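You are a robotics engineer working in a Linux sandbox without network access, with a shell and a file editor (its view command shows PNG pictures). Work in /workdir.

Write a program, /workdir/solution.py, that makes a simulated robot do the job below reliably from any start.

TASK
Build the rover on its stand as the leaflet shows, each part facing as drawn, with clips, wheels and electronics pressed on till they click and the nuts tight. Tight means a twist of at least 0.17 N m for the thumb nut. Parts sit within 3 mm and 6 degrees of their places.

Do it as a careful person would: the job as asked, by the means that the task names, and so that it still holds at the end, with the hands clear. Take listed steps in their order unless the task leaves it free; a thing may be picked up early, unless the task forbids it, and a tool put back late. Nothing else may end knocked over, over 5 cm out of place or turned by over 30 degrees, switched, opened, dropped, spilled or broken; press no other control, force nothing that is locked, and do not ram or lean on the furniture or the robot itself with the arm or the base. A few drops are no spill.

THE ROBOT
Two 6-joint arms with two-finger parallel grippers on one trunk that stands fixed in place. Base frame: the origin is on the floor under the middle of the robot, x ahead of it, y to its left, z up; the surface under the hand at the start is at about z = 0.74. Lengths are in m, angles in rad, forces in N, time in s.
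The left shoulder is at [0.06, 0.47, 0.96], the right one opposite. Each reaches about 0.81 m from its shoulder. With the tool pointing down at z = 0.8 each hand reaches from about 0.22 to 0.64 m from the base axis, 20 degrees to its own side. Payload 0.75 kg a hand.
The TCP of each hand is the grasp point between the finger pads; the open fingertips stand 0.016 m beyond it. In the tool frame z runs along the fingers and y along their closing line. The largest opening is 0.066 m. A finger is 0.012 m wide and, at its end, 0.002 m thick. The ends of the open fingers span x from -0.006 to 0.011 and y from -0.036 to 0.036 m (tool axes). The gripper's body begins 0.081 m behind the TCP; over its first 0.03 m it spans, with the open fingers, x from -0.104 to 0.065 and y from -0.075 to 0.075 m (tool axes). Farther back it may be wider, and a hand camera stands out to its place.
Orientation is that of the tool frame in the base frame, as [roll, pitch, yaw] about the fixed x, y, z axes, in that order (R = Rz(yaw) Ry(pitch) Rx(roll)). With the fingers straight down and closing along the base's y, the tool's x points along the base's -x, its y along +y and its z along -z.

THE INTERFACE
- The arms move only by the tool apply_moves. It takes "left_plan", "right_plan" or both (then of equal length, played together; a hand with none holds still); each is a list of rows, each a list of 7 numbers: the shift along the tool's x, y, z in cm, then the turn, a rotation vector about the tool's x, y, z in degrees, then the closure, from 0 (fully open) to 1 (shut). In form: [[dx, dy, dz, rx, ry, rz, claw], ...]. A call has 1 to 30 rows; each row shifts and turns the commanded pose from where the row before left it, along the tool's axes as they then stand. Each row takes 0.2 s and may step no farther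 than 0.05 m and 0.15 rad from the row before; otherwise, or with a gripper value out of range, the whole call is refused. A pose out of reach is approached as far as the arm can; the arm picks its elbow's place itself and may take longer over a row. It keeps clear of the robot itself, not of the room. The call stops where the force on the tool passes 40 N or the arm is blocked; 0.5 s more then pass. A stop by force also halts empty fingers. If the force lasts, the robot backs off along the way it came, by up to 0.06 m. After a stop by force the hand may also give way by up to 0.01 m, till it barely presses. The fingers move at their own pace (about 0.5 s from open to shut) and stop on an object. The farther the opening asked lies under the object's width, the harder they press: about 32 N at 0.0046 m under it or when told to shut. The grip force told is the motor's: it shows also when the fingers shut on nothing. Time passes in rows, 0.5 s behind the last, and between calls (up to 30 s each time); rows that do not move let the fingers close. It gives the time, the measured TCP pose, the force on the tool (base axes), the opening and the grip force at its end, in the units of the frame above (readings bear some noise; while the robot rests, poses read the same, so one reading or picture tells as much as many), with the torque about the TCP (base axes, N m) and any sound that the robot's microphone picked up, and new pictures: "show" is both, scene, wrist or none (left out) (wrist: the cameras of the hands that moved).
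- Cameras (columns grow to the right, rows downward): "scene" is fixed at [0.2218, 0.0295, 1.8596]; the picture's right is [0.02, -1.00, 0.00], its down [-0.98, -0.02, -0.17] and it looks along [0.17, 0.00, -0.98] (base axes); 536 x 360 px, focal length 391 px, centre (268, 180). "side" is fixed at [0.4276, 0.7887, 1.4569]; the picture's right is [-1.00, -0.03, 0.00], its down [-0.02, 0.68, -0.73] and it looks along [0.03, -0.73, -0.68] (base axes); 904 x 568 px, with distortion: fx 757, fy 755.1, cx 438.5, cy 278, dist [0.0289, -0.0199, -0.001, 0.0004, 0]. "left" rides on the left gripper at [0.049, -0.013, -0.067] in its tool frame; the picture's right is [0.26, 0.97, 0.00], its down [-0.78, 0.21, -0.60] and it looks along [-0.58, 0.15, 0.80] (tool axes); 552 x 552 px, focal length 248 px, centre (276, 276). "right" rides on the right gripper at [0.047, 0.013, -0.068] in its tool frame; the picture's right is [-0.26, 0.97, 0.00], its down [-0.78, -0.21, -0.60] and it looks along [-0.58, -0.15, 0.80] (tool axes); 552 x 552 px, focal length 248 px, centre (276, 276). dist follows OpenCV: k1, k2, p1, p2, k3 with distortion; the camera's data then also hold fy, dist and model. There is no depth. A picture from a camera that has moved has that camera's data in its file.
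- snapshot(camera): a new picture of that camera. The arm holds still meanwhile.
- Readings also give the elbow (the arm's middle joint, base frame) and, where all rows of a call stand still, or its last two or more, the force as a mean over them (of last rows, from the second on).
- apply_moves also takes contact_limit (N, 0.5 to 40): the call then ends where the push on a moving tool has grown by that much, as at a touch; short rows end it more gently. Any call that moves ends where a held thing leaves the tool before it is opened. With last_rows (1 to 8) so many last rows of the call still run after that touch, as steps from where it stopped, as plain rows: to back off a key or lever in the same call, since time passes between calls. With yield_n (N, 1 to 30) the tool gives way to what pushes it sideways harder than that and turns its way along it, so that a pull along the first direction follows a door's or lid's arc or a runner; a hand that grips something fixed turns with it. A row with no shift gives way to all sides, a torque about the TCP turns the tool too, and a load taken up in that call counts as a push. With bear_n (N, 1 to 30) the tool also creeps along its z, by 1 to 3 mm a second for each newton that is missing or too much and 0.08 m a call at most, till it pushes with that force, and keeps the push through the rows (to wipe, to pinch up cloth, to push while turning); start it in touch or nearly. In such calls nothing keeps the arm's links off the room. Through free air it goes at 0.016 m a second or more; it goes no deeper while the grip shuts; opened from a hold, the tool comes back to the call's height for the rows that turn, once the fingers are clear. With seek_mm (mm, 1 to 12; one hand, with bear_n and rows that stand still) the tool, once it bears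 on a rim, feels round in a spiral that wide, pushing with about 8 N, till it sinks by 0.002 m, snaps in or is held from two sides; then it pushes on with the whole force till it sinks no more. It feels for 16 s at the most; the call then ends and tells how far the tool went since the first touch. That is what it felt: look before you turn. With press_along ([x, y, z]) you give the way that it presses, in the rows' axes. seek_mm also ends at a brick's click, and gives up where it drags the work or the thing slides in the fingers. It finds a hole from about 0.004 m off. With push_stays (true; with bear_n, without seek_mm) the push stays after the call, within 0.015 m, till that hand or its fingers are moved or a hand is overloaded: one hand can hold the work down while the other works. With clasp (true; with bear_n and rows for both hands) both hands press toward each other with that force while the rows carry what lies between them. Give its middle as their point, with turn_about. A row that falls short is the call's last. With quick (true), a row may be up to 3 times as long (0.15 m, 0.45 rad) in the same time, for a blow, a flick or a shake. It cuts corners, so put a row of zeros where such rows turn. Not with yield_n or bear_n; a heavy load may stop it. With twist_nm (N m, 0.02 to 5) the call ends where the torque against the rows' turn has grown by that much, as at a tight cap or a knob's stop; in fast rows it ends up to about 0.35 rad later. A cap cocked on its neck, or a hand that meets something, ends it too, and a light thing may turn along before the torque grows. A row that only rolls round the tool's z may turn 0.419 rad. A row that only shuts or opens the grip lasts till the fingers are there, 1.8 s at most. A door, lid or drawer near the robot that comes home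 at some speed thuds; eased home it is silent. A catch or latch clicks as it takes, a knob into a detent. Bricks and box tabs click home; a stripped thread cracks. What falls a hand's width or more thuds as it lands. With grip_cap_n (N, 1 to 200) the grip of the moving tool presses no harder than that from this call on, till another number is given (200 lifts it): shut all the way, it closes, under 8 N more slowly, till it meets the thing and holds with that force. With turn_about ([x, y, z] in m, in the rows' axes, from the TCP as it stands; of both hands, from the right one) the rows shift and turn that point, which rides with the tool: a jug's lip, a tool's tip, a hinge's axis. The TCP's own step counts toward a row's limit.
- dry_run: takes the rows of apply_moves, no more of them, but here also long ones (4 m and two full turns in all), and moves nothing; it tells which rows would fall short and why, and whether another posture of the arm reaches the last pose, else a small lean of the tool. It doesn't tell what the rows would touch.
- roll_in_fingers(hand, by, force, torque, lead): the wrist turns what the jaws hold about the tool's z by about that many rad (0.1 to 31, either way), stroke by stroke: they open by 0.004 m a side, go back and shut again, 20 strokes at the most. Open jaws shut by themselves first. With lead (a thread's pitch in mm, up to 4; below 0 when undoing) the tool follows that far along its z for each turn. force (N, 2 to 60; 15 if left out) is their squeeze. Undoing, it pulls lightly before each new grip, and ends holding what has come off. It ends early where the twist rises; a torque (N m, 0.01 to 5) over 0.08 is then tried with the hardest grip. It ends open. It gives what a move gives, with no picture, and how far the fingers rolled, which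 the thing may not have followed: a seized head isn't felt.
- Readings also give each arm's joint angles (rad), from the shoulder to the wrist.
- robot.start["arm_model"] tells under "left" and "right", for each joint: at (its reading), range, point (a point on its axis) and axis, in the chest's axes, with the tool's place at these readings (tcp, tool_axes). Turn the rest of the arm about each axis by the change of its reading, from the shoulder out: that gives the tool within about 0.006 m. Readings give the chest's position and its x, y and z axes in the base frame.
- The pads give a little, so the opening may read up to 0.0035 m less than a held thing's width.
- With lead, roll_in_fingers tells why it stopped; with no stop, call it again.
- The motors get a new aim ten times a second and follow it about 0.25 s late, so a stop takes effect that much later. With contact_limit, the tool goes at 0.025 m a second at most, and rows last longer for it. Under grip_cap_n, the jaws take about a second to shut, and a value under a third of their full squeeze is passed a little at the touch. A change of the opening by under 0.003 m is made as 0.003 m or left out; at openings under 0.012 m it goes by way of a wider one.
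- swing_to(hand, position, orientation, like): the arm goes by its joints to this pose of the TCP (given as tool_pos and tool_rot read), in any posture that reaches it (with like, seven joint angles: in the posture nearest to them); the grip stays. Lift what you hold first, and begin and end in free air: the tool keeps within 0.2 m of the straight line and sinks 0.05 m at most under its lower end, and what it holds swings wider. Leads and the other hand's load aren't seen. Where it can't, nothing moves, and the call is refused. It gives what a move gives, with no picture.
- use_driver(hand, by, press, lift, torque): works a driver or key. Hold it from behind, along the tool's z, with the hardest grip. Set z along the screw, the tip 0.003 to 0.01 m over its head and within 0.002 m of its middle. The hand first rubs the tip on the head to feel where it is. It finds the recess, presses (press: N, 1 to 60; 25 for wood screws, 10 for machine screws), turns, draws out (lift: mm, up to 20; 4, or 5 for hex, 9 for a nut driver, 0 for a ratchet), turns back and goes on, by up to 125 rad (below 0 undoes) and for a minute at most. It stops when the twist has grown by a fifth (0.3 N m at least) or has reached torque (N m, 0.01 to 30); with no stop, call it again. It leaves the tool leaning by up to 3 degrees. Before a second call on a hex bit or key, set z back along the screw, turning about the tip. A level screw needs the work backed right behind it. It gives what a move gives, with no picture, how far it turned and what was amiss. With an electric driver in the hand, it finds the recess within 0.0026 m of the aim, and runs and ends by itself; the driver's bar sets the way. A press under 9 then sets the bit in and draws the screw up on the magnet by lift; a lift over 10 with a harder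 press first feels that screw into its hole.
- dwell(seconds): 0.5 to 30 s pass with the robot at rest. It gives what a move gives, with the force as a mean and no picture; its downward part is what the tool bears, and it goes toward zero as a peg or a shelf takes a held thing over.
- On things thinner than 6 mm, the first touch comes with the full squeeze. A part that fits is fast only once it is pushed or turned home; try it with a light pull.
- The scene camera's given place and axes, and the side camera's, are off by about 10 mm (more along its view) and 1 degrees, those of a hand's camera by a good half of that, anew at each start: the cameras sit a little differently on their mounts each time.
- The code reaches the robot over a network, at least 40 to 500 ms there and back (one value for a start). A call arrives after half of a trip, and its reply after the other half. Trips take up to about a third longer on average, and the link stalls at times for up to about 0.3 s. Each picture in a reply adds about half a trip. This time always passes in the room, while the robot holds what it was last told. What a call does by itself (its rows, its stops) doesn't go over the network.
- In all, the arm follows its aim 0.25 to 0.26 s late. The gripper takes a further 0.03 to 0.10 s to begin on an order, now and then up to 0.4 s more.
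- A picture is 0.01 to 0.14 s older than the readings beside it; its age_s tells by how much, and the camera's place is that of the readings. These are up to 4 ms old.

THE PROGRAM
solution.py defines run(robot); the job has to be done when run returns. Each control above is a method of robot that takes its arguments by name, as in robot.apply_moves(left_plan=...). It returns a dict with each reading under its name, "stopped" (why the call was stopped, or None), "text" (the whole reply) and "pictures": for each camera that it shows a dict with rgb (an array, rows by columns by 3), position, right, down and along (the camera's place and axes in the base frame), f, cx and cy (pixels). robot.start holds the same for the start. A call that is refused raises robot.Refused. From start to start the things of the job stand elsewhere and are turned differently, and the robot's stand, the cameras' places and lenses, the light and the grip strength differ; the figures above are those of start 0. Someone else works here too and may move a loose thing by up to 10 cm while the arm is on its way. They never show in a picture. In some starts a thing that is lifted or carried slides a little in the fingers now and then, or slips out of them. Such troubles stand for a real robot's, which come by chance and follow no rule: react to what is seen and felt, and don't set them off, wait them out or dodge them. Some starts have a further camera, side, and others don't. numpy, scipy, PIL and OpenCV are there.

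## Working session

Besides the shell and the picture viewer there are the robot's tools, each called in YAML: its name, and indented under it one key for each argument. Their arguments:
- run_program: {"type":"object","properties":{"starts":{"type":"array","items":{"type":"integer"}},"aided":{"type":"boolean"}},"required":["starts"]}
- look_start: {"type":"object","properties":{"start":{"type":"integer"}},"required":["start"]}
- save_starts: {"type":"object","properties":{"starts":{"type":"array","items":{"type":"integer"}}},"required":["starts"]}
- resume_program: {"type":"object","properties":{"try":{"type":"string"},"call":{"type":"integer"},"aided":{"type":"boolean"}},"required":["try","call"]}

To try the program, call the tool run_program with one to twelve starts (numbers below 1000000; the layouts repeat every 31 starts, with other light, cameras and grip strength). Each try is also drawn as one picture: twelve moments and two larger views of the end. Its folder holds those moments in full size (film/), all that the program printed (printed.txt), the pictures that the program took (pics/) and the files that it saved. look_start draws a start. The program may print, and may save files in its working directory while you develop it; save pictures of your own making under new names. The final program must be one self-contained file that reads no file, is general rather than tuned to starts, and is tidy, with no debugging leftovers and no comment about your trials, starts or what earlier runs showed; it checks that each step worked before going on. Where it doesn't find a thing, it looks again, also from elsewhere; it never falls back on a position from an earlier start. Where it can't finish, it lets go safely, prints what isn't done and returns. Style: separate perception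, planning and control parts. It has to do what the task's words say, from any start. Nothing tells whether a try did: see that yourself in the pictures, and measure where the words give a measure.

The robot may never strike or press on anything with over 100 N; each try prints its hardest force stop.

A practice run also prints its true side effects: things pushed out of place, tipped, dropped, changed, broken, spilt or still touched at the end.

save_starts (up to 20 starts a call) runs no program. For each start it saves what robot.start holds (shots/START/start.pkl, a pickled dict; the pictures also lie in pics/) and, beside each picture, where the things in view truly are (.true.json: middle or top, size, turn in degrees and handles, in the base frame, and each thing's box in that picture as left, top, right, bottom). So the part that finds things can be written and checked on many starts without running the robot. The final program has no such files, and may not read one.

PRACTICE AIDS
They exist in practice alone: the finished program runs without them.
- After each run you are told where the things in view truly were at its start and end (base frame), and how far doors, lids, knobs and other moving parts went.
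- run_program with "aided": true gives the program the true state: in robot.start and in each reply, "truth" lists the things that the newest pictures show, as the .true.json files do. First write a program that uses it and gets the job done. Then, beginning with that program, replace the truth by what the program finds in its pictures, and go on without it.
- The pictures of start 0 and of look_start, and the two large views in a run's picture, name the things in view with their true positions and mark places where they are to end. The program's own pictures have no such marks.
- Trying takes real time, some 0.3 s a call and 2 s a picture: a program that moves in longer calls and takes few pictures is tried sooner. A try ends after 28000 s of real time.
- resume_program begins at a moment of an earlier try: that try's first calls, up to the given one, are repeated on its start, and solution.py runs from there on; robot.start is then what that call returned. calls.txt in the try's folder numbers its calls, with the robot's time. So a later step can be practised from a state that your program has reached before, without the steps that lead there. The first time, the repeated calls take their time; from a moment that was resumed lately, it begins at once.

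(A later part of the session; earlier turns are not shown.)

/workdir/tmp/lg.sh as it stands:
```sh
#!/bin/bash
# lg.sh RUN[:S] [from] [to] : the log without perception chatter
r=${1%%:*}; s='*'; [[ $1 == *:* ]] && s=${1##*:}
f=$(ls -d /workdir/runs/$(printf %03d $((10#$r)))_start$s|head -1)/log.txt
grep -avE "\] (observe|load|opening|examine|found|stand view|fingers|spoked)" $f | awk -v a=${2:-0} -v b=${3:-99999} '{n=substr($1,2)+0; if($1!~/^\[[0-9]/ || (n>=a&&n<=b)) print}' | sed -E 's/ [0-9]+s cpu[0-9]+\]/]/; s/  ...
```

```bash
cd /workdir && cat src/f_transfer.py
```

```text
# ======================================================================================
# Planning: grasps, and chains of transfers that bring a part to its seat
# ======================================================================================

STROKE_STEP = 8 * DEG


class Grasp:
    """One way to pinch a kind of part; T is the tool's pose in the part's frame."""

    def __init__(self, T, width, cost):
        self.T, self.width, self.cost = T, width, cost
        self.opening = min(OPENING, round(width + 11))


@functools.lru_cache(maxsize=None)
def grasps_of(kind, pinches=None):
    grasps, itself = [], Thing(kind.body, np.eye(4))
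    for (middle, axis, width, cost), sign, step in itertools.product(pinches or kind.pinches, SIDES, range(72)):
        y, z = sign * np.array(axis), rot(step * 5 * DEG * np.array(axis)) @ turn_onto(EX, np.array(axis)) @ EY
        R = np.c_[np.cross(y, z), y, z]
        grasp = Grasp(pose(middle - R @ PAD, R), width, cost)
        if kind is WHEEL and z[2] > -0.6 or kind.axle is EZ and sign < 0:
            continue
        if (clearance(Thing(gripper_shape("left", grasp.opening), grasp.T), itself) > 0.6
                and clearance(Thing(gripper_shape("left", round(width)), grasp.T), itself) > -0.8):
            grasps.append(grasp)
    return grasps


class Stop:
    """A pose in which a part is taken up or put down: on the table, or in a seat on a host at a known pose.

    becomes: the stop into which a part sinks when it is let go here.
    """

    def __init__(self, T, seat=None, twists=(0,), becomes=None):
        self.T, self.seat, self.twists, self.becomes = T if seat is None else T @ seat.T, seat, twists, becomes or self
        self.way = -EZ if seat is None else T[:3, :3] @ seat.way
        self.out = -self.way * (25 if seat is None else seat.depth + 5)

    def poses(self, kind):
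        """The part's poses that will do here, and their costs. Closing fingers may twist a loose part a little."""
        axis, middle = EZ if kind.axle is None else self.T[:3, :3] @ kind.axle, apply(self.T, kind.shape.centre)
        poses = [spin(angle * axis, middle) @ self.T @ kind.symmetries for angle in self.twists]
        return np.vstack(poses), np.repeat(np.abs(self.twists) * 15, len(kind.symmetries))


def stop_of(part):
    """The stop at which a part is now."""
    if part.seat:
        return Stop(part.T @ inv(part.seat.T), part.seat)
    return Stop(part.T, None, np.arange(-2, 3) * 7 * DEG if part.kind.axle is None else np.arange(-1, 2) * 5 * DEG)


def parking_spots(kind, obstacles, table, shoulders):
    """Roomy places on the table: some that both arms reach, and some that suit each one."""
    cell, corner = 5.0, np.array([150.0, -750.0])
    free = np.zeros((300, 150), np.uint8)

    def paint(points, value):
        cv2.fillConvexPoly(free, cv2.convexHull(np.rint((points[:, :2] - corner) / cell).astype(np.int32)), value)

    paint(table, 1)
    inside = cv2.distanceTransform(free, cv2.DIST_L2, 5) * cell
    free[:] = 1
    for thing in obstacles:
        paint(apply(thing.T, thing.shape.corners), 0)
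    room = np.minimum(cv2.distanceTransform(free, cv2.DIST_L2, 5) * cell, np.where(inside > 0, inside + 25, 0))
    spots = np.moveaxis(np.mgrid[:300, :150][::-1], 0, -1) * cell + corner
    reach = np.linalg.norm(spots[..., None, :] - np.array(shoulders)[:, :2], axis=-1)
    least = np.sort(kind.shape.high - kind.shape.low)[1] / 2 + 8
    worth = np.where(room > least, np.minimum(room - kind.shape.radius, 35), -np.inf)
    chosen = []
    for awkward, count in ((reach.max(-1) - 540, 4), (np.abs(reach[..., 0] - 430) - 60, 3), (np.abs(reach[..., 1] - 430) - 60, 3)):
        score = worth - 0.4 * np.maximum(awkward, 0) - 0.02 * np.abs(spots[..., 1])
        for _ in range(count):
            best = np.unravel_index(score.argmax(), score.shape)
            if np.isfinite(score[best]):
                chosen.append(spots[best])
                score = np.where(np.linalg.norm(spots - spots[best], axis=-1) < 45, -np.inf, score)
    return chosen


def parking_stops(kind, spots, rests):
    stops = []
    for spot, (number, rest) in itertools.product(spots, enumerate(rests)):
        for T in kind.headings(rest, 18):
            stops.append(Stop(placed(T, *spot, 0)))
            if number in kind.leans:
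                stops.append(Stop(kind.grounded(stops[-1].T @ spin(kind.leans[number], kind.shape.centre)), becomes=stops[-1]))
    return stops


class Visit:
    """A hand at a stop: with which grasp, in which tool pose, and which loose parts are in its way."""

    def __init__(self, stop, arm, grasp, T, blockers):
        self.stop, self.arm, self.grasp, self.T, self.blockers = stop, arm, grasp, T, blockers

    def space(self, kind):
        """What the hand and the part take up there."""
        return [Thing(gripper_shape(self.arm.hand, self.grasp.opening), self.T), Thing(kind.body, self.stop.T)]


class Transfers:
    """Searches for the cheapest chain of transfers, testing for collisions only what seems worth it.

    Stops come in the order: start, parking stops, goals. A hold is an arm with a grasp.
    """

    TRANSFER, BLOCKER, UNTESTED = 3.0, 7.0, 0.3

    def __init__(self, kind, holds, start, parking, goals, room, keep_out):
        self.kind, self.holds, self.room, self.keep_out = kind, holds, room, keep_out
        self.stops, self.goals = [start] + parking + goals, len(goals)
        self.becomes = np.array([self.stops.index(stop.becomes) for stop in self.stops])
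        self.grips = np.array([grasp.T for _, grasp in holds])
        self.cost = [self.estimate(stop) + self.UNTESTED for stop in self.stops]
        self.edges, self.tested, self.fits = np.array([cost.min(0) for cost in self.cost]), {}, {}
        self.prices = np.array([grasp.cost for _, grasp in holds]) + self.TRANSFER

    def estimate(self, stop):
        """The cost of each symmetry and hold at a stop, as far as reach and the table decide it."""
        poses, extra = stop.poses(self.kind)
        tools = poses[:, None] @ self.grips
        cost = np.full(tools.shape[:2], np.inf, np.float32)
        for arm in {arm for arm, _ in self.holds}:
            usable = [a is arm and (grasp.cost < CARRY_ONLY or not stop.seat) for a, grasp in self.holds]
            chosen = (tools[..., 2, 2] < -0.4) & (np.abs(tools[..., 2, 1]) < 0.35) & usable
            T = tools[chosen]
            raised = T.copy()
            raised[:, :3, 3] += stop.out + 8 * EZ
            q, above = arm.chain.solve(T), arm.chain.solve(raised)
            lows = [(T[:, 2, :3] @ solid.corners.T).min(1) + T[:, 2, 3] - TABLE_Z for solid in gripper_shape(arm.hand, 21).solids]
            clear = (np.min(lows[:4], axis=0) > 0.7) & (np.min(lows[4:], axis=0) > 6)
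            sight = unit(PAD - arm.calibration.mount()[:3, 3])
            own = (arm.chain.strain(q) + arm.chain.strain(above) / 2 + 1.5 * (1 + T[:, 2, 2]) + 10 * T[:, 2, 1] ** 2
                   + (0.2 if stop.seat is None else 0.6) * (1 - (T[:, 2, :3] @ sight) ** 2))
            for failed in arm.failures:
                own = own + 2 * np.exp(-(((T - failed) * [1.7, 1.7, 1.7, 0.025]) ** 2).sum((1, 2)))
            cost[chosen] = np.where(clear & (np.abs(q - above).max(1) < 0.8), own, np.inf)
        return cost + extra[:, None]

    def toll(self, things, least, room):
        """The cost of tight room around things, and the loose parts that touch them. At worst they may graze the stand."""
        cost, blockers = 0.0, set()
        for thing in things:
            for obstacle, distance in room.within(thing, 8):
                if distance >= least:
                    cost = max(cost, 1.5 * ((8 - distance) / 8) ** 2)
                elif obstacle.part is not None and obstacle.part.loose():
                    blockers.add(obstacle.part)
                elif obstacle.part is not None and obstacle.part.kind is STAND and distance > least - 4.5:
                    cost = max(cost, 6 + least - distance)
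                else:
                    return np.inf, set()
        return cost + self.BLOCKER * len(blockers), blockers

    def test(self, number, symmetry, hold):
        stop, (arm, grasp) = self.stops[number], self.holds[hold]
        if number not in self.fits:
            parked = [Thing(self.kind.body, stop.T)] if 0 < number < len(self.stops) - self.goals else []
            self.fits[number] = self.toll(parked, 5, self.room)
            self.cost[number] += self.fits[number][0] + self.toll(parked, 8, self.keep_out)[0]
            self.edges[number] = self.cost[number].min(0)
            return
        T, shape = stop.poses(self.kind)[0][symmetry] @ grasp.T, gripper_shape(arm.hand, grasp.opening)
        height = height_over_table(Thing(shape, T))
        cost, blockers = np.inf, set()
        if height > 0.7:
            cost, blockers = self.toll([Thing(shape, pose(rise * EZ) @ T) for rise in (0, 18, 45)], 1.0, self.room)
        self.cost[number][symmetry, hold] += cost + 0.3 * max(0.0, 3 - height) - self.UNTESTED
        self.edges[number, hold] = self.cost[number][:, hold].min()
        self.tested[number, symmetry, hold] = Visit(stop, arm, grasp, T, blockers | self.fits[number][1])

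    def cheapest(self, in_hand, fewest):
        """The cost and the stop and hold of each visit of the best chain by the costs known so far."""
        reached, rounds, best = np.r_[0, np.full(len(self.stops) - 1, np.inf)], [], (np.inf, [])
        for count in range(1, 5):
            taking = reached[:, None] + self.edges[self.becomes]
            if in_hand and count == 1:
                taking[0] = np.r_[0, np.full(len(self.holds) - 1, np.inf)]
            origin = taking.argmin(0)
            putting = taking.min(0) + self.prices + self.edges
            rounds.append((origin, putting.argmin(1)))
            reached = putting.min(1)
            stop = len(self.stops) - self.goals + reached[-self.goals:].argmin()
            if count >= fewest and reached[stop] < best[0]:
                best = (reached[stop], [])
                for origins, holds in rounds[::-1]:
                    hold = holds[stop]
                    best[1][:0] = [(self.becomes[origins[hold]], hold), (stop, hold)]
                    stop = origins[hold]
            reached[0] = reached[-self.goals:] = np.inf
            if reached.min() + self.TRANSFER > best[0]:
                break
        return best

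    def search(self, in_hand=False, fewest=1):
        """The cost and the visits of the best chain. in_hand: the first hold has the part already."""
        for _ in range(12000):
            cost, chain = self.cheapest(in_hand, fewest)
            keys = [(stop, self.cost[stop][:, hold].argmin(), hold) for stop, hold in chain[in_hand:]]
            open_keys = [key for key in keys if key not in self.tested]
            if not open_keys:
                return cost, [self.tested[key] for key in keys]
            for key in open_keys:
                self.test(*key)
        return np.inf, []


def plan_pinch(arms, part, obstacles, pinches=None):
    """The cost and the visits for pinching a part where it is, among these obstacles."""
    holds = [(arm, grasp) for arm in arms for grasp in grasps_of(part.kind, pinches)]
    stop, room = stop_of(part), Room(obstacles)
    return Transfers(part.kind, holds, stop, [], [stop], room, room).search()


def plan_fetch(world, arms, part):
    """The visits for catching a part across its middle at any heading, with the fingers clear of it till they shut."""
    spot = Part(SPOT, pose([*part.middle()[:2], max(part.middle()[2], TABLE_Z + 8)]))
    return plan_pinch(arms, spot, world.obstacles(part) + [Thing(part.body, part.T)])[1]


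def plan_transfers(world, arms, part, goals, holder=None, aside=False, keep_out=()):
    """The visits that bring a part to one of the goals. holder: the arm that has it; aside: by way of the table."""
    holds = [(arm, grasp) for arm in arms for grasp in grasps_of(part.kind)]
    if holder:
        holds.insert(0, (holder, Grasp(inv(part.T), part.width, 0)))
    obstacles, keep_out = world.obstacles(part), [*world.unsafe(), *keep_out]
    start, rooms = Stop(np.eye(4)) if holder else stop_of(part), (Room(obstacles), Room(keep_out))
    cost, visits = (np.inf, []) if aside else Transfers(part.kind, holds, start, [], goals, *rooms).search(bool(holder))
    if cost > 2 * Transfers.TRANSFER + 1:
        shoulders = [arm.chain.shoulder for arm in arms]
        spots = parking_spots(part.kind, obstacles + keep_out, world.table, shoulders)
        search = Transfers(part.kind, holds, start, parking_stops(part.kind, spots, part.kind.usual_rests), goals, *rooms)
        cost, visits = search.search(bool(holder), 1 + aside)
        if cost > 3 * Transfers.TRANSFER + 10:
            fixed = [thing for thing in obstacles if thing.part is None or not thing.part.loose()]
            spots += parking_spots(part.kind, fixed + keep_out, world.table, shoulders)[:4]
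            rests = part.kind.usual_rests if visits else part.kind.rests
            search = Transfers(part.kind, holds, start, parking_stops(part.kind, spots, rests), goals, *rooms)
            cost, visits = search.search(bool(holder), 1 + aside)
    note("plan", part.kind.name, round(float(cost), 1), *[f"| {v.arm.hand[0]} w{v.grasp.width:.0f} {v.stop.T[:3, 3].round()} tilt {angle_between(v.T[:3, 2], -EZ) / DEG:.0f} {[b.kind.name for b in v.blockers] or ''}" for v in visits])  #D
    return cost, visits


def plan_unloading(world, arm):
    """A tool pose in which a load, however it hangs in the fingers, is just over a free place; or None."""
    obstacles, tool = world.obstacles(), arm.tool()
    router = Router(arm.chain, arm.bodies(), Room(obstacles))
    spots = parking_spots(arm.held.kind, obstacles + world.unsafe(), world.table, [arm.chain.shoulder] * 2)
    for spot, yaw in itertools.product(spots, (0, 30, -30, 60, -60, 90, -90, 135, -135, 180)):
        T = spin(yaw * DEG * EZ) @ tool
        height = min(height_over_table(Thing(body.shape, T @ body.T)) for body in arm.bodies())
        T = pose([*spot - apply(T @ arm.held.T, arm.held.shape.centre)[:2], 2 - height]) @ T
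        q = arm.chain.solve(np.array([T, pose(20 * EZ) @ T]))
        if arm.chain.allows(q).all() and router.margin(q, 1) >= 1:
            return T
    return None


def plan_stroke(world, arms, nut):
    """The arm and its tool's poses, a step of turning apart and in the nut's frame, for the best stroke to screw it on."""
    room, best = Room(world.obstacles(nut)), (np.inf, None, None)
    for arm, grasp in itertools.product(arms, grasps_of(NUT)):
        if grasp.T[2, 2] > -0.45 or grasp.cost:
            continue
        tools = np.array([spin(-k * STROKE_STEP * EZ) @ pose(EZ) @ grasp.T for k in range(70)])
        q = arm.chain.solve(nut.T @ tools)
        strain = np.maximum(arm.chain.strain(q), arm.chain.strain(arm.chain.solve(pose(30 * EZ) @ nut.T @ tools)))

        @functools.lru_cache(maxsize=None)
        def clear(k, opening, rise):
            return room.around(Thing(gripper_shape(arm.hand, opening), pose(rise * EZ) @ nut.T @ tools[k]), 1.5) >= 1.5

        windows = [(5 / (j - i) ** 0.7 + strain[i:j + 1].mean() + 0.2 * strain[i:j + 1].max() + 1 + grasp.T[2, 2], i, j)
                   for i in range(45) for j in range(i + 3, i + 26) if np.abs(np.diff(q[i:j + 1], axis=0)).max() < 0.4]
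        for cost, i, j in sorted(windows):
            if cost >= best[0]:
                break
            if all(clear(k % 45, 24, -1) and clear(k % 45, 32, 9) for k in range(i, j + 1)) and clear(i, 32, -1):
                best = (cost, arm, tools[i:j + 1])
    note("stroke", round(best[0], 2), best[1] and (best[1].hand, len(best[2]), round(angle_between(best[2][0][:3, 2], -EZ) / DEG)))  #D
    return best[1:]
```

```bash
cd /workdir && tmp/lg.sh 049:477 128 141 | cut -c1-260; rm -f tmp/a.png; python3 tmp/lk.py 049:477 134,135,136 "(0,0,552,552,0.8,3)"
```

```text
[128] pinpoint motor 0.06 2.3
[128] TROUBLE the motor is not where it was
[133] plan motor 11.0 | r w19 [399. -10. 751.] tilt 30 | r w19 [292. 42. 751.] tilt 30 | l w19 [292. 42. 751.] tilt 20 | l w19 [503. 13. 795.] tilt 20 
[135] pinpoint motor 0.85 1.0
[139] reached [-0.81 1.53 0.82]
[140] settle 0.33 [ 0.48 1.16 0.62 3.97 -0.48 -7.12] pinch at [ 4.38 -0.2 11.92]
no picture 134
```

View /workdir/tmp/a.png

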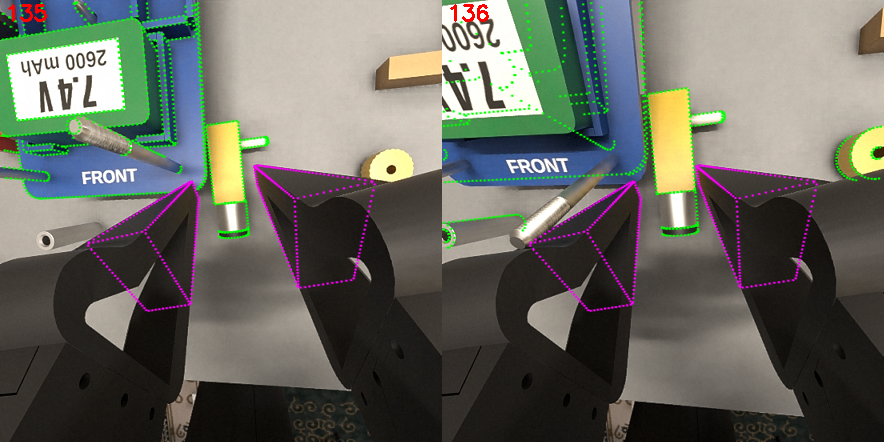

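```bash
cd /workdir && cat tmp/lg.sh; cat src/f_planning.py; cat src/b_zrobot.py; ls runs/049_start477 | head -30; sed -n 128,142p runs/049_start477/calls.txt | cut -c1-200
```

```text
#!/bin/bash
# lg.sh RUN[:S] [from] [to] : the log without perception chatter
r=${1%%:*}; s='*'; [[ $1 == *:* ]] && s=${1##*:}
f=$(ls -d /workdir/runs/$(printf %03d $((10#$r)))_start$s|head -1)/log.txt
grep -avE "\] (observe|load|opening|examine|found|stand view|fingers|spoked)" $f | awk -v a=${2:-0} -v b=${3:-99999} '{n=substr($1,2)+0; if($1!~/^\[[0-9]/ || (n>=a&&n<=b)) print}' | sed -E 's/ [0-9]+s cpu[0-9]+\]/]/; s/  +/ /g' | cut -c1-220


# ======================================================================================
# Planning: room around the hand, routes and viewpoints
# ======================================================================================

FAR = 30.0


def clearance(a, b):
    """The least distance between two things (below 0 if they overlap), or FAR if it is more."""
    to_a = inv(a.T) @ b.T
    spheres = a.shape.distances(apply(to_a, b.shape.centres)) - b.shape.radii
    near_a, near_b = (spheres < FAR).any(1), (spheres < FAR).any(0)
    if not near_a.any():
        return FAR
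    least = FAR
    for shape, chosen, points in ((a.shape, near_a, apply(to_a, b.shape.probes)),
                                  (b.shape, near_b, apply(inv(to_a), a.shape.probes))):
        centres, radii = shape.centres[chosen], shape.radii[chosen, None]
        low, high = np.maximum((centres - radii).min(0), shape.low), np.minimum((centres + radii).max(0), shape.high)
        points = points[((points > low - least) & (points < high + least)).all(1)]
        if len(points):
            least = min(least, float(shape.distances(points, chosen).min()))
    return least


class Room:
    """Tells how much room moving things have among obstacles."""

    def __init__(self, obstacles):
        self.obstacles = obstacles
        corners = [apply(thing.T, thing.shape.corners) for thing in obstacles]
        self.low, self.high = np.array([c.min(0) for c in corners]), np.array([c.max(0) for c in corners])

    def around(self, thing, enough=-np.inf):
        """The least distance to an obstacle; the search ends early once it is under enough."""
        corners = apply(thing.T, thing.shape.corners)
        apart = np.maximum(self.low - corners.max(0), corners.min(0) - self.high).max(1)
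        least = FAR
        for number in np.argsort(apart):
            if apart[number] >= least or least < enough:
                break
            least = min(least, clearance(thing, self.obstacles[number]))
        return least

    def within(self, thing, distance):
        """The obstacles that are nearer than a distance, and how near."""
        corners = apply(thing.T, thing.shape.corners)
        apart = np.maximum(self.low - corners.max(0), corners.min(0) - self.high).max(1)
        pairs = [(self.obstacles[k], clearance(thing, self.obstacles[k])) for k in np.flatnonzero(apart < distance)]
        return [(obstacle, room) for obstacle, room in pairs if room < distance]


def height_over_table(thing):
    return float((thing.shape.corners @ thing.T[2, :3]).min() + thing.T[2, 3] - TABLE_Z)


def straight(chain, T, shift, step=8.0):
    """Postures that move the tool from a pose along a line, as nearly as the joints allow."""
    shares = np.linspace(0, 1, max(2, int(np.ceil(norm(shift) / step)) + 1))
    poses = np.repeat(T[None], len(shares), 0)
    poses[:, :3, 3] += shares[:, None] * shift
    q = chain.solve(poses)
    q[:, [3, 5]] = np.unwrap(q[:, [3, 5]], axis=0)
    return np.clip(q, chain.LOW + 1e-6, chain.HIGH - 1e-6)


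def sweep(start, end, step=20.0):
    """Postures on the way from one to another, about a step apart at the hand."""
    length = np.abs(end - start) @ [600, 600, 500, 150, 250, 110]
    return start + (end - start) * np.linspace(0, 1, int(length / step) + 2)[:, None]


class Router:
    """Finds free ways for a hand and what it holds. Bodies are things placed in the tool's frame."""

    RISES = (0, 25, 50, 80, 110, 160, 230)

    def __init__(self, chain, bodies, room):
        self.chain, self.bodies, self.room = chain, bodies, room

    def margin(self, postures, enough):
        least = FAR
        for T in self.chain.tool(np.array(postures)):
            for body in self.bodies:
                moved = Thing(body.shape, T @ body.T)
                least = min(least, height_over_table(moved), self.room.around(moved, enough))
            if least < enough:
                break
        return least

    def headroom(self, T, shift):
        """The least room around the bodies as they shift from a pose and then rise."""
        way = [shift / 2] + [shift + rise * EZ for rise in range(0, 100, 12)]
        return min(self.room.around(Thing(body.shape, pose(step) @ T @ body.T)) for step in way for body in self.bodies)

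    def sidestep(self, T):
        """The shift that takes the bodies out from under what would keep them from rising."""
        shifts = [length * rot(k * 30 * DEG * EZ) @ EX + 3 * EZ for length in (12, 24, 40, 60) for k in range(12)]
        return max(shifts, key=lambda shift: min(self.headroom(T, shift), 7) - norm(shift) / 25)

    def exits(self, q, safe):
        """Ways up from a posture that come no nearer to anything than is safe, or than it is already."""
        T, needed, ways = self.chain.tool(q), min(self.margin([q], -5) - 1.5, safe), []
        for rise in self.RISES:
            way = np.vstack([q, straight(self.chain, T, rise * EZ, 15)[1:]]) if rise else q[None]
            if rise and (np.abs(np.diff(way, axis=0)).max() > 0.6 or self.margin(way[len(ways[-1]):], needed) < needed):
                break
            ways.append(way)
        return ways

    def route(self, start, end):
        """Legs from one posture to another, no higher than need be, or None."""
        def effort(ways):
            return max(self.chain.tool(way[-1])[2, 3] for way in ways) + 3 * sum(map(len, ways))

        for (safe, wanted), folded in itertools.product(((5, 22), (5, 9), (0, 9), (-3, 4)), (False, True)):
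            pairs = itertools.product(self.exits(start, safe), self.exits(end, safe))
            for up, down in sorted(pairs, key=effort):
                stops = [up[-1], down[-1]]
                if folded:
                    stops[1:1] = [np.r_[q[0], -0.55, 1.9, q[3:]] for q in stops]
                if self.margin(stops, wanted) < wanted:
                    continue
                if all(self.margin(sweep(a, b), wanted) >= wanted for a, b in zip(stops, stops[1:])):
                    return [leg for leg in [up, *zip(stops, stops[1:]), down[::-1]] if len(leg) > 1]
        return None


def search_pattern(way, span, pitch):
    """Offsets across a direction at which to feel for a seat, in widening rings, and turns for a part with a wide span."""
    R, turn = turn_onto(EZ, way), 1.6 / span if span > 40 else 0.0
    offsets = [R @ [np.sin(a), np.cos(a), 0] * ring * pitch for ring, count in enumerate((1, 6, 10))
               for a in np.arange(count) * 2 * np.pi / count]
    offsets.sort(key=lambda offset: round(norm(offset) - 0.3 * abs(offset[2]) - 0.1 * offset[2], 1))
    centred = [(offsets[0], share * turn) for share in ((0, 0, 1, -1) if turn else (0, 0))]
    return centred + list(zip(offsets[1:], itertools.cycle((0, turn / 2, -turn / 2))))


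def viewpoints(chain, mount, target, distance, direction, near, roll=None):
    """Postures, the best first, in which the camera has a point in the clear part of its picture."""
    aim = mount[:3, :3] @ unit([0, -0.38, 1])
    leans = [rot(lean * DEG * np.array([np.cos(a), np.sin(a), 0])) for lean in (0, 10, 20, 30, 42, 55)
             for a in np.arange(12 if lean else 1) * np.pi / 6]
    rolls = turns(2, np.arange(18) * np.pi / 9) @ turn_onto(aim, EZ)
    R = (turn_onto(EZ, direction) @ np.array(leans)[:, None] @ rolls).reshape(-1, 3, 3)
    poses = np.repeat(np.eye(4)[None], len(R), 0)
    poses[:, :3, :3], poses[:, :3, 3] = R, target - R @ (aim * distance + mount[:3, 3])
    q = chain.solve(poses)
    cost = chain.strain(q) + 2.5 * np.arccos(np.clip(R @ aim @ unit(direction), -1, 1))
    cost += 0.1 * np.abs(q - near).sum(1) if roll is None else 0.6 * np.abs(q[:, 5] - roll)
    return [q[k] for k in np.argsort(cost) if np.isfinite(cost[k])]


# ======================================================================================
# Model of the robot
# ======================================================================================

HANDS = ("left", "right")
OPENING = 66.0
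FINGERTIP, PAD = np.array([3.0, 0.0, 16.0]), np.array([3.0, 0.0, 12.0])


def turns(axis, angles):
    """Rotations about one coordinate axis."""
    R = np.zeros(np.shape(angles) + (3, 3))
    i, j = (axis + 1) % 3, (axis + 2) % 3
    R[..., axis, axis], R[..., i, i], R[..., j, j] = 1, np.cos(angles), np.cos(angles)
    R[..., j, i], R[..., i, j] = np.sin(angles), -np.sin(angles)
    return R


class Chain:
    """Kinematics of one arm: waist, shoulder, elbow and a wrist of three joints. Works on batches."""

    AXES = (2, 1, 1, 2, 1, 2)
    LINKS = np.array([(0, 0, 0), (59.6, 0, 300), (0, 0, 300), (0, 0, 0), (0, 0, 0), (0, 0, 200)])
    LOW = np.array([-2.0, -1.7, 0.4, -2.95, 0.25, -2.97])
    HIGH = np.array([2.0, 1.205, 2.9, 2.95, 2.13, 2.97])
    MASSES = {1: (0.8, (20, 0, 200)), 2: (0.75, (0, 0, 170)), 5: (0.75, (-20, 0, 90))}

    def __init__(self, shoulder):
        self.shoulder = np.array(shoulder, float)

    def links(self, q):
        """A point on each joint's axis, the axes, the weight's torque about them (N m) and the tool's pose."""
        q = np.asarray(q, float)
        R, p = np.broadcast_to(np.eye(3), q.shape[:-1] + (3, 3)), np.broadcast_to(self.shoulder, q.shape[:-1] + (3,))
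        origins, axes, torque = np.zeros(q.shape + (3,)), np.zeros(q.shape + (3,)), np.zeros(q.shape)
        for j, axis in enumerate(self.AXES):
            origins[..., j, :], axes[..., j, :] = p, R[..., axis]
            R = R @ turns(axis, q[..., j])
            if j in self.MASSES:
                mass, centre = self.MASSES[j]
                lever = (p + R @ np.array(centre, float))[..., None, :] - origins
                torque += 0.00981 * mass * (axes[..., 1] * lever[..., 0] - axes[..., 0] * lever[..., 1])
            p = p + R @ self.LINKS[j]
        T = np.zeros(q.shape[:-1] + (4, 4))
        T[..., :3, :3], T[..., :3, 3], T[..., 3, 3] = R, p, 1
        return origins, axes, torque, T

    def tool(self, q):
        return self.links(q)[3]

    def solve(self, T):
        """Joint angles for tool poses; a pose too far away is neared with the elbow at its limit, which allows() rejects."""
        wrist = T[..., :3, 3] - self.LINKS[5, 2] * T[..., :3, 2] - self.shoulder
        upper, fore, crank = norm(self.LINKS[1]), self.LINKS[2, 2], np.arctan2(self.LINKS[1, 0], self.LINKS[1, 2])
        bend = np.arccos(np.clip(((wrist ** 2).sum(-1) - upper ** 2 - fore ** 2) / (2 * upper * fore), -1, 1))
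        bend = np.maximum(bend, self.LOW[2] - crank - 1e-6)
        waist, elbow = np.arctan2(wrist[..., 1], wrist[..., 0]), bend + crank
        shoulder = (np.arctan2(np.hypot(wrist[..., 0], wrist[..., 1]), wrist[..., 2]) - crank
                    - np.arctan2(fore * np.sin(bend), upper + fore * np.cos(bend)))
        M = turns(1, -shoulder - elbow) @ turns(2, -waist) @ T[..., :3, :3]
        return np.stack([waist, shoulder, elbow, np.arctan2(M[..., 1, 2], M[..., 0, 2]),
                         np.arccos(np.clip(M[..., 2, 2], -1, 1)), np.arctan2(M[..., 2, 1], -M[..., 2, 0])], -1)

    def allows(self, q):
        return ((q > self.LOW) & (q < self.HIGH)).all(-1)

    def strain(self, q):
        """How awkward postures are: close to a limit, stretched or with the wrist nearly straight."""
        room = np.minimum(q - self.LOW, self.HIGH - q)
        cost = (np.clip(1 - room / [0.2, 0.15, 0.35, 0.5, 0.4, 0.2], 0, 1) ** 2).sum(-1) + 0.1 * np.abs(q[..., 3])
        return np.where(self.allows(q), cost, np.inf)


def finger_pieces(opening, margin=0.0):
    """The tapering ends of both fingers, in the tool's frame."""
    wider = margin * np.array([-1, 1])
    return [(np.vstack([box((-2, 8) + wider, k * (opening / 2 + np.array([0.15, 1.75]) + wider), (16 + margin,)),
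                        box((-18.6, 17.7) + 2 * wider, k * (opening / 2 + np.array([4.5, 22.2]) + 2 * wider), (-32,))]),
             "black") for k in SIDES]


def finger_root_pieces(opening):
    levels = [((-18.6, 17.7), (4.5, 22.2), -32), ((-25, 28), (5, 25), -41), ((-28, 28), (6, 25), -55),
              ((-20, 20), (3, 25), -73)]
    return [(np.vstack([box(x, k * (opening / 2 + np.array(y)), (z,)) for x, y, z in levels]), "black") for k in SIDES]


def finger_shape(opening, margin=0.0):
    return Shape(finger_pieces(opening, margin), 1.5)


def finger_root_shape(opening):
    return Shape(finger_root_pieces(opening), 50)


@functools.lru_cache(maxsize=None)
def gripper_shape(hand, opening):
    """Fingers, rail, the housing behind, the wrist and the camera in front."""
    camera = -15 if hand == "left" else 15
    body = [np.vstack([box((-24, 24), (-78, 78), (-102, -70)), box((-34,), (-78, 78), (-102, -87))]),
            np.vstack([box((-109,), (-26, 26), (-120, -86)), box((-30,), (-26, 26), (-145, -87))]),
            box((-38, 30), (-30, 30), (-225, -100)),
            np.vstack([box((43, 70), (camera - 15, camera + 15), (-95, -64)),
                       box((22,), (camera - 7, camera + 7), (-90, -76))])]
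    return Shape(finger_pieces(opening) + finger_root_pieces(opening) + [(corners, "black") for corners in body], 5)


@functools.lru_cache(maxsize=None)
def limb_shape():
    """Upper arm or forearm, from the joint at its root, in short lengths."""
    return Shape([(rod(42, (z, z + 40), sides=8), "black") for z in range(-20, 280, 40)], 50)


def trunk_shape():
    """The platform that carries the arms, and their feet."""
    feet = [(rod(105, (800, 990), (60, 470 * k)), "black") for k in SIDES]
    return Shape(feet + [(box((-100, 182), (-680, 680), (760, 845)), "black")], 20)
calls.txt
film
film.png
log.txt
looks
pics
printed.txt
solution.py
state106.pkl
state126.pkl
state149.pkl
state201.pkl
state263.pkl
state42.pkl
state60.pkl
state87.pkl
tape.pkl
128 387.0 s apply_moves
129 392.6 s apply_moves
130 397.4 s apply_moves
131 400.3 s apply_moves
132 406.4 s apply_moves
133 411.0 s apply_moves
134 417.0 s apply_moves
135 420.8 s apply_moves
136 423.8 s apply_moves
137 425.7 s apply_moves
138 427.3 s apply_moves
139 428.8 s apply_moves
140 430.2 s apply_moves
141 433.5 s apply_moves
142 436.2 s apply_moves
```

```bash
cd /workdir && cat dev/head.py | head -120; cat tmp/lk.py; grep -a "^\[13[3-9]" runs/049_start477/log.txt | cut -c1-330
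```

```text
import pickle as _pickle, os as _os, time as _time, sys as _sys, traceback as _tb
np.set_printoptions(precision=2,suppress=True,linewidth=220)
_LOG=[None];_CALLS=[0];_T0=_time.process_time();_SIM=[0]
def note(*a):
    s=f'[{_CALLS[0]} {_SIM[0]:.0f}s cpu{_time.process_time()-_T0:.0f}] '+' '.join(str(x) for x in a)
    if _LOG[0]: _LOG[0].write(s+'\n');_LOG[0].flush()
    else: print(s)
_MOVES=[]
def note_move(arm,q,way): _MOVES.append((_CALLS[0],arm.hand,q,way,arm.reading,arm.command,arm.force,arm.trim.copy()))
class Recorder:
    def __init__(s,robot):
        s.robot=robot;s.start=robot.start;s.Refused=robot.Refused;s.f=open('tape.pkl','wb');s.dump('start',{},robot.start)
    def dump(s,name,k,r):
        r=dict(r)
        if name!='start' and r.get('pictures'): r['pictures']={c:{a:(cv2.imencode('.png',b)[1] if a=='rgb' else b) for a,b in p.items()} for c,p in r['pictures'].items()}
        _pickle.dump((_CALLS[0],name,k,r),s.f);s.f.flush()
    def __getattr__(s,name):
        def call(**k):
            _CALLS[0]+=1
            r=getattr(s.robot,name)(**k);_SIM[0]=r.get('time_s',_SIM[0]);s.dump(name,k,r);return r
        return call
def read_tape(path):
    out=[]
    with open(path,'rb') as f:
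        while True:
            try: out.append(_pickle.load(f))
            except (EOFError,_pickle.UnpicklingError): return out
def unpack(r):
    r=dict(r)
    if r.get('pictures'): r['pictures']={c:{a:(cv2.imdecode(b,1) if a=='rgb' and b.ndim<3 else b) for a,b in p.items()} for c,p in r['pictures'].items()}
    return r
class Replay:
    class Refused(Exception): pass
    class End(BaseException): pass
    def __init__(s,path,at=None):
        s.tape=read_tape(path+'/tape.pkl');s.start=s.tape[0][3];s.k=0
        if at is not None: s.k=[t[0] for t in s.tape].index(at)
    def __getattr__(s,name):
        def call(**k):
            s.k+=1
            if s.k>=len(s.tape): raise s.End()
            n,nm,kk,r=s.tape[s.k];_CALLS[0]=n;_SIM[0]=r.get('time_s',_SIM[0])
            assert nm==name,(n,nm,name)
            return unpack(r)
        return call
class _P(_pickle.Pickler):
    def persistent_id(s,o):
        if isinstance(o,(Recorder,Replay)): return ('robot',)
        if isinstance(o,Kind): return ('kind',o.name)
        if isinstance(o,type) and globals().get(o.__name__) is o and o.__module__==Kind.__module__: return ('class',o.__name__)
        if isinstance(o,Shape):
            for k in globals().values():
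                if isinstance(k,Kind):
                    if k.shape is o: return ('shape',k.name)
                    if k.body is o: return ('body',k.name)
    def reducer_override(s,o):
        if type(o).__module__==Kind.__module__ and not isinstance(o,type) and hasattr(o,'__dict__') and globals().get(type(o).__name__) is type(o):
            import copyreg
            return copyreg._reconstructor,(type(o),object,None),o.__dict__
        return NotImplemented
def save_state(o,path):
    with open(path,'wb') as f: _P(f).dump((_CALLS[0],o))
def load_state(path,robot=None):
    kinds={k.name:k for k in globals().values() if isinstance(k,Kind)}
    class U(_pickle.Unpickler):
        def persistent_load(s,p):
            return robot if p[0]=='robot' else globals()[p[1]] if p[0]=='class' else kinds[p[1]] if p[0]=='kind' else getattr(kinds[p[1]],p[0])
    n,o=U(open(path,'rb')).load();_CALLS[0]=n;return o
def note_look(st,arm,picture,focus):
    if not _LOG[0]: return
    _os.makedirs('looks',exist_ok=True)
    things=[Part(p.kind,p.T) for p in st.world.parts if picture.share_seen(p)>0.1 and norm(p.middle()-picture.T[:3,3])<350]
    if arm.held: things.append(Part(arm.held.kind,picture.T@inv(arm.calibration.mount())@arm.held.T))
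    save_state((picture.T,picture.f,picture.centre,arm.hand,picture.opening,arm.calibration.mount(),things,arm.held is not None),f'looks/{_CALLS[0]}.pkl')
def checkpoint(st):
    if _LOG[0]: save_state(st,f'state{_CALLS[0]}.pkl');note('checkpoint',sum(st.filled(s) for s in st.seats))
def revive(path,robot):
    st=load_state(path,robot);st.__class__=Builder;old=getattr(st,'seats',[]);st.seats=[x for step in assembly_steps() for x in step]
    st.__dict__.setdefault('clearings',collections.Counter());st.__dict__.setdefault('safe',set());st.__dict__.setdefault('searches',0);st.world.__dict__.setdefault('around_deck',[]);st.world.__dict__.setdefault('disturbed',set());st.__dict__.setdefault('surveys',0);st.prepared=True;st.retired=False
    for p in st.world.parts+[s.part for s in st.world.sightings]:
        p.__dict__.setdefault('levels',None);p.__dict__.setdefault('checked',False);p.__dict__.setdefault('absences',0);p.__dict__.setdefault('turned',0);p.__dict__.setdefault('fast',p.seat is not None)
        if p.seat is not None and p.seat not in st.seats: p.seat=min([x for x in st.seats if x.kind is p.kind],key=lambda x:norm((x.T-p.seat.T)[:3,3]))
    for a in st.arms:
        c=a.calibration
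        for k,v in dict(aim=a.reading,bias=np.zeros(3),sounds='',failures=[]).items(): a.__dict__.setdefault(k,v)
        if not hasattr(a,'told'): a.restart(a.command,True)
        if a.bias.ndim==1: a.bias=np.eye(4)
        if not hasattr(c,'local'): c.local,c.local_doubt,c.locality=np.zeros(6),np.diag(c.LOCAL_SPREAD**2),np.zeros(6)
    return st
# lk.py RUN CALL[,CALL..] [x0,y0,x1,y1,scale,cols] : pictures of a run with the model's edges
exec(open('/workdir/dev/lib.py').read())
ra=sys.argv[1].split(':');run=glob.glob('/workdir/runs/%03d_start%s'%(int(ra[0]),ra[1] if len(ra)>1 else '*'))[0];calls=[int(c) for c in sys.argv[2].split(',')]
x0,y0,x1,y1,sc,cols=eval(sys.argv[3]) if len(sys.argv)>3 else (0,0,552,552,1,3)
plain=len(sys.argv)>4
tape={t[0]:t for t in read_tape(run+'/tape.pkl')};ims=[]
for c in calls:
    pics=unpack(tape[c][3]).get('pictures')
    if not pics: print('no picture',c);continue
    data=list(pics.values())[0];im=cv2.resize(data['rgb'][y0:y1,x0:x1,::-1],None,fx=sc,fy=sc,interpolation=cv2.INTER_CUBIC)
    f=f'{run}/looks/{c}.pkl'
    if os.path.exists(f) and not plain:
        T,ff,cen,hand,op,mount,things,held=load_state(f);p=Picture(data);p.T=T
        fing=Thing(finger_shape(op),T@inv(mount))
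        for k,t in enumerate(things+[fing]):
            o=Outline(p,t,things+[fing])
            for q in (p.project(o.points())+.5-[x0,y0])*sc-.5:
                cv2.circle(im,tuple((q*16).astype(int)),9,(255,0,255) if t is fing else (0,255,255) if held and k==len(things)-1 else (0,255,0),-1,cv2.LINE_AA,4)
    cv2.putText(im,str(c),(5,20),0,0.7,(0,0,255),2);ims.append(im)
if os.path.exists('/workdir/tmp/a.png'): os.remove('/workdir/tmp/a.png')
while len(ims)%cols and len(ims)>cols: ims.append(0*ims[0])
cv2.imwrite('/workdir/tmp/a.png',np.vstack([np.hstack(ims[k:k+cols]) for k in range(0,len(ims),cols)]))
[133 411s cpu54] examine motor [409.97  -9.6    0.  ] 3 [0.72 0.7  0.58]
[133 411s cpu54] found motor 0.72 [398.96 -17.79 750.97]
[133 411s cpu56] plan motor 11.0 | r w19 [399. -10. 751.] tilt 30  | r w19 [292.  42. 751.] tilt 30  | l w19 [292.  42. 751.] tilt 20  | l w19 [503.  13. 795.] tilt 20 
[134 417s cpu56] opening 30 30.0 0.1
[135 421s cpu57] pinpoint motor 0.85 1.0
[135 421s cpu57] observe chass:0.62(0.3,0.3,-0.0) batte:0.88(0.5,0.6,-0.3) motor:0.54(0.5,-0.1,0.0) *motor:0.80(0.3,-0.1,0.8) low [('stand', 0.36)] local [-0.28  0.08 -0.36 -0.79 -0.03 -0.85]
[136 424s cpu57] observe stand:0.80(-0.3,-0.6,1.0) space:0.70(0.3,-2.0,2.6) *motor:0.87(-0.0,-0.1,1.0) low [('chass', 0.09), ('batte', 0.01)] local [-0.05 -0.51 -0.38 -0.22  1.04 -1.06]
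[139 429s cpu57] reached [-0.81  1.53  0.82]
```

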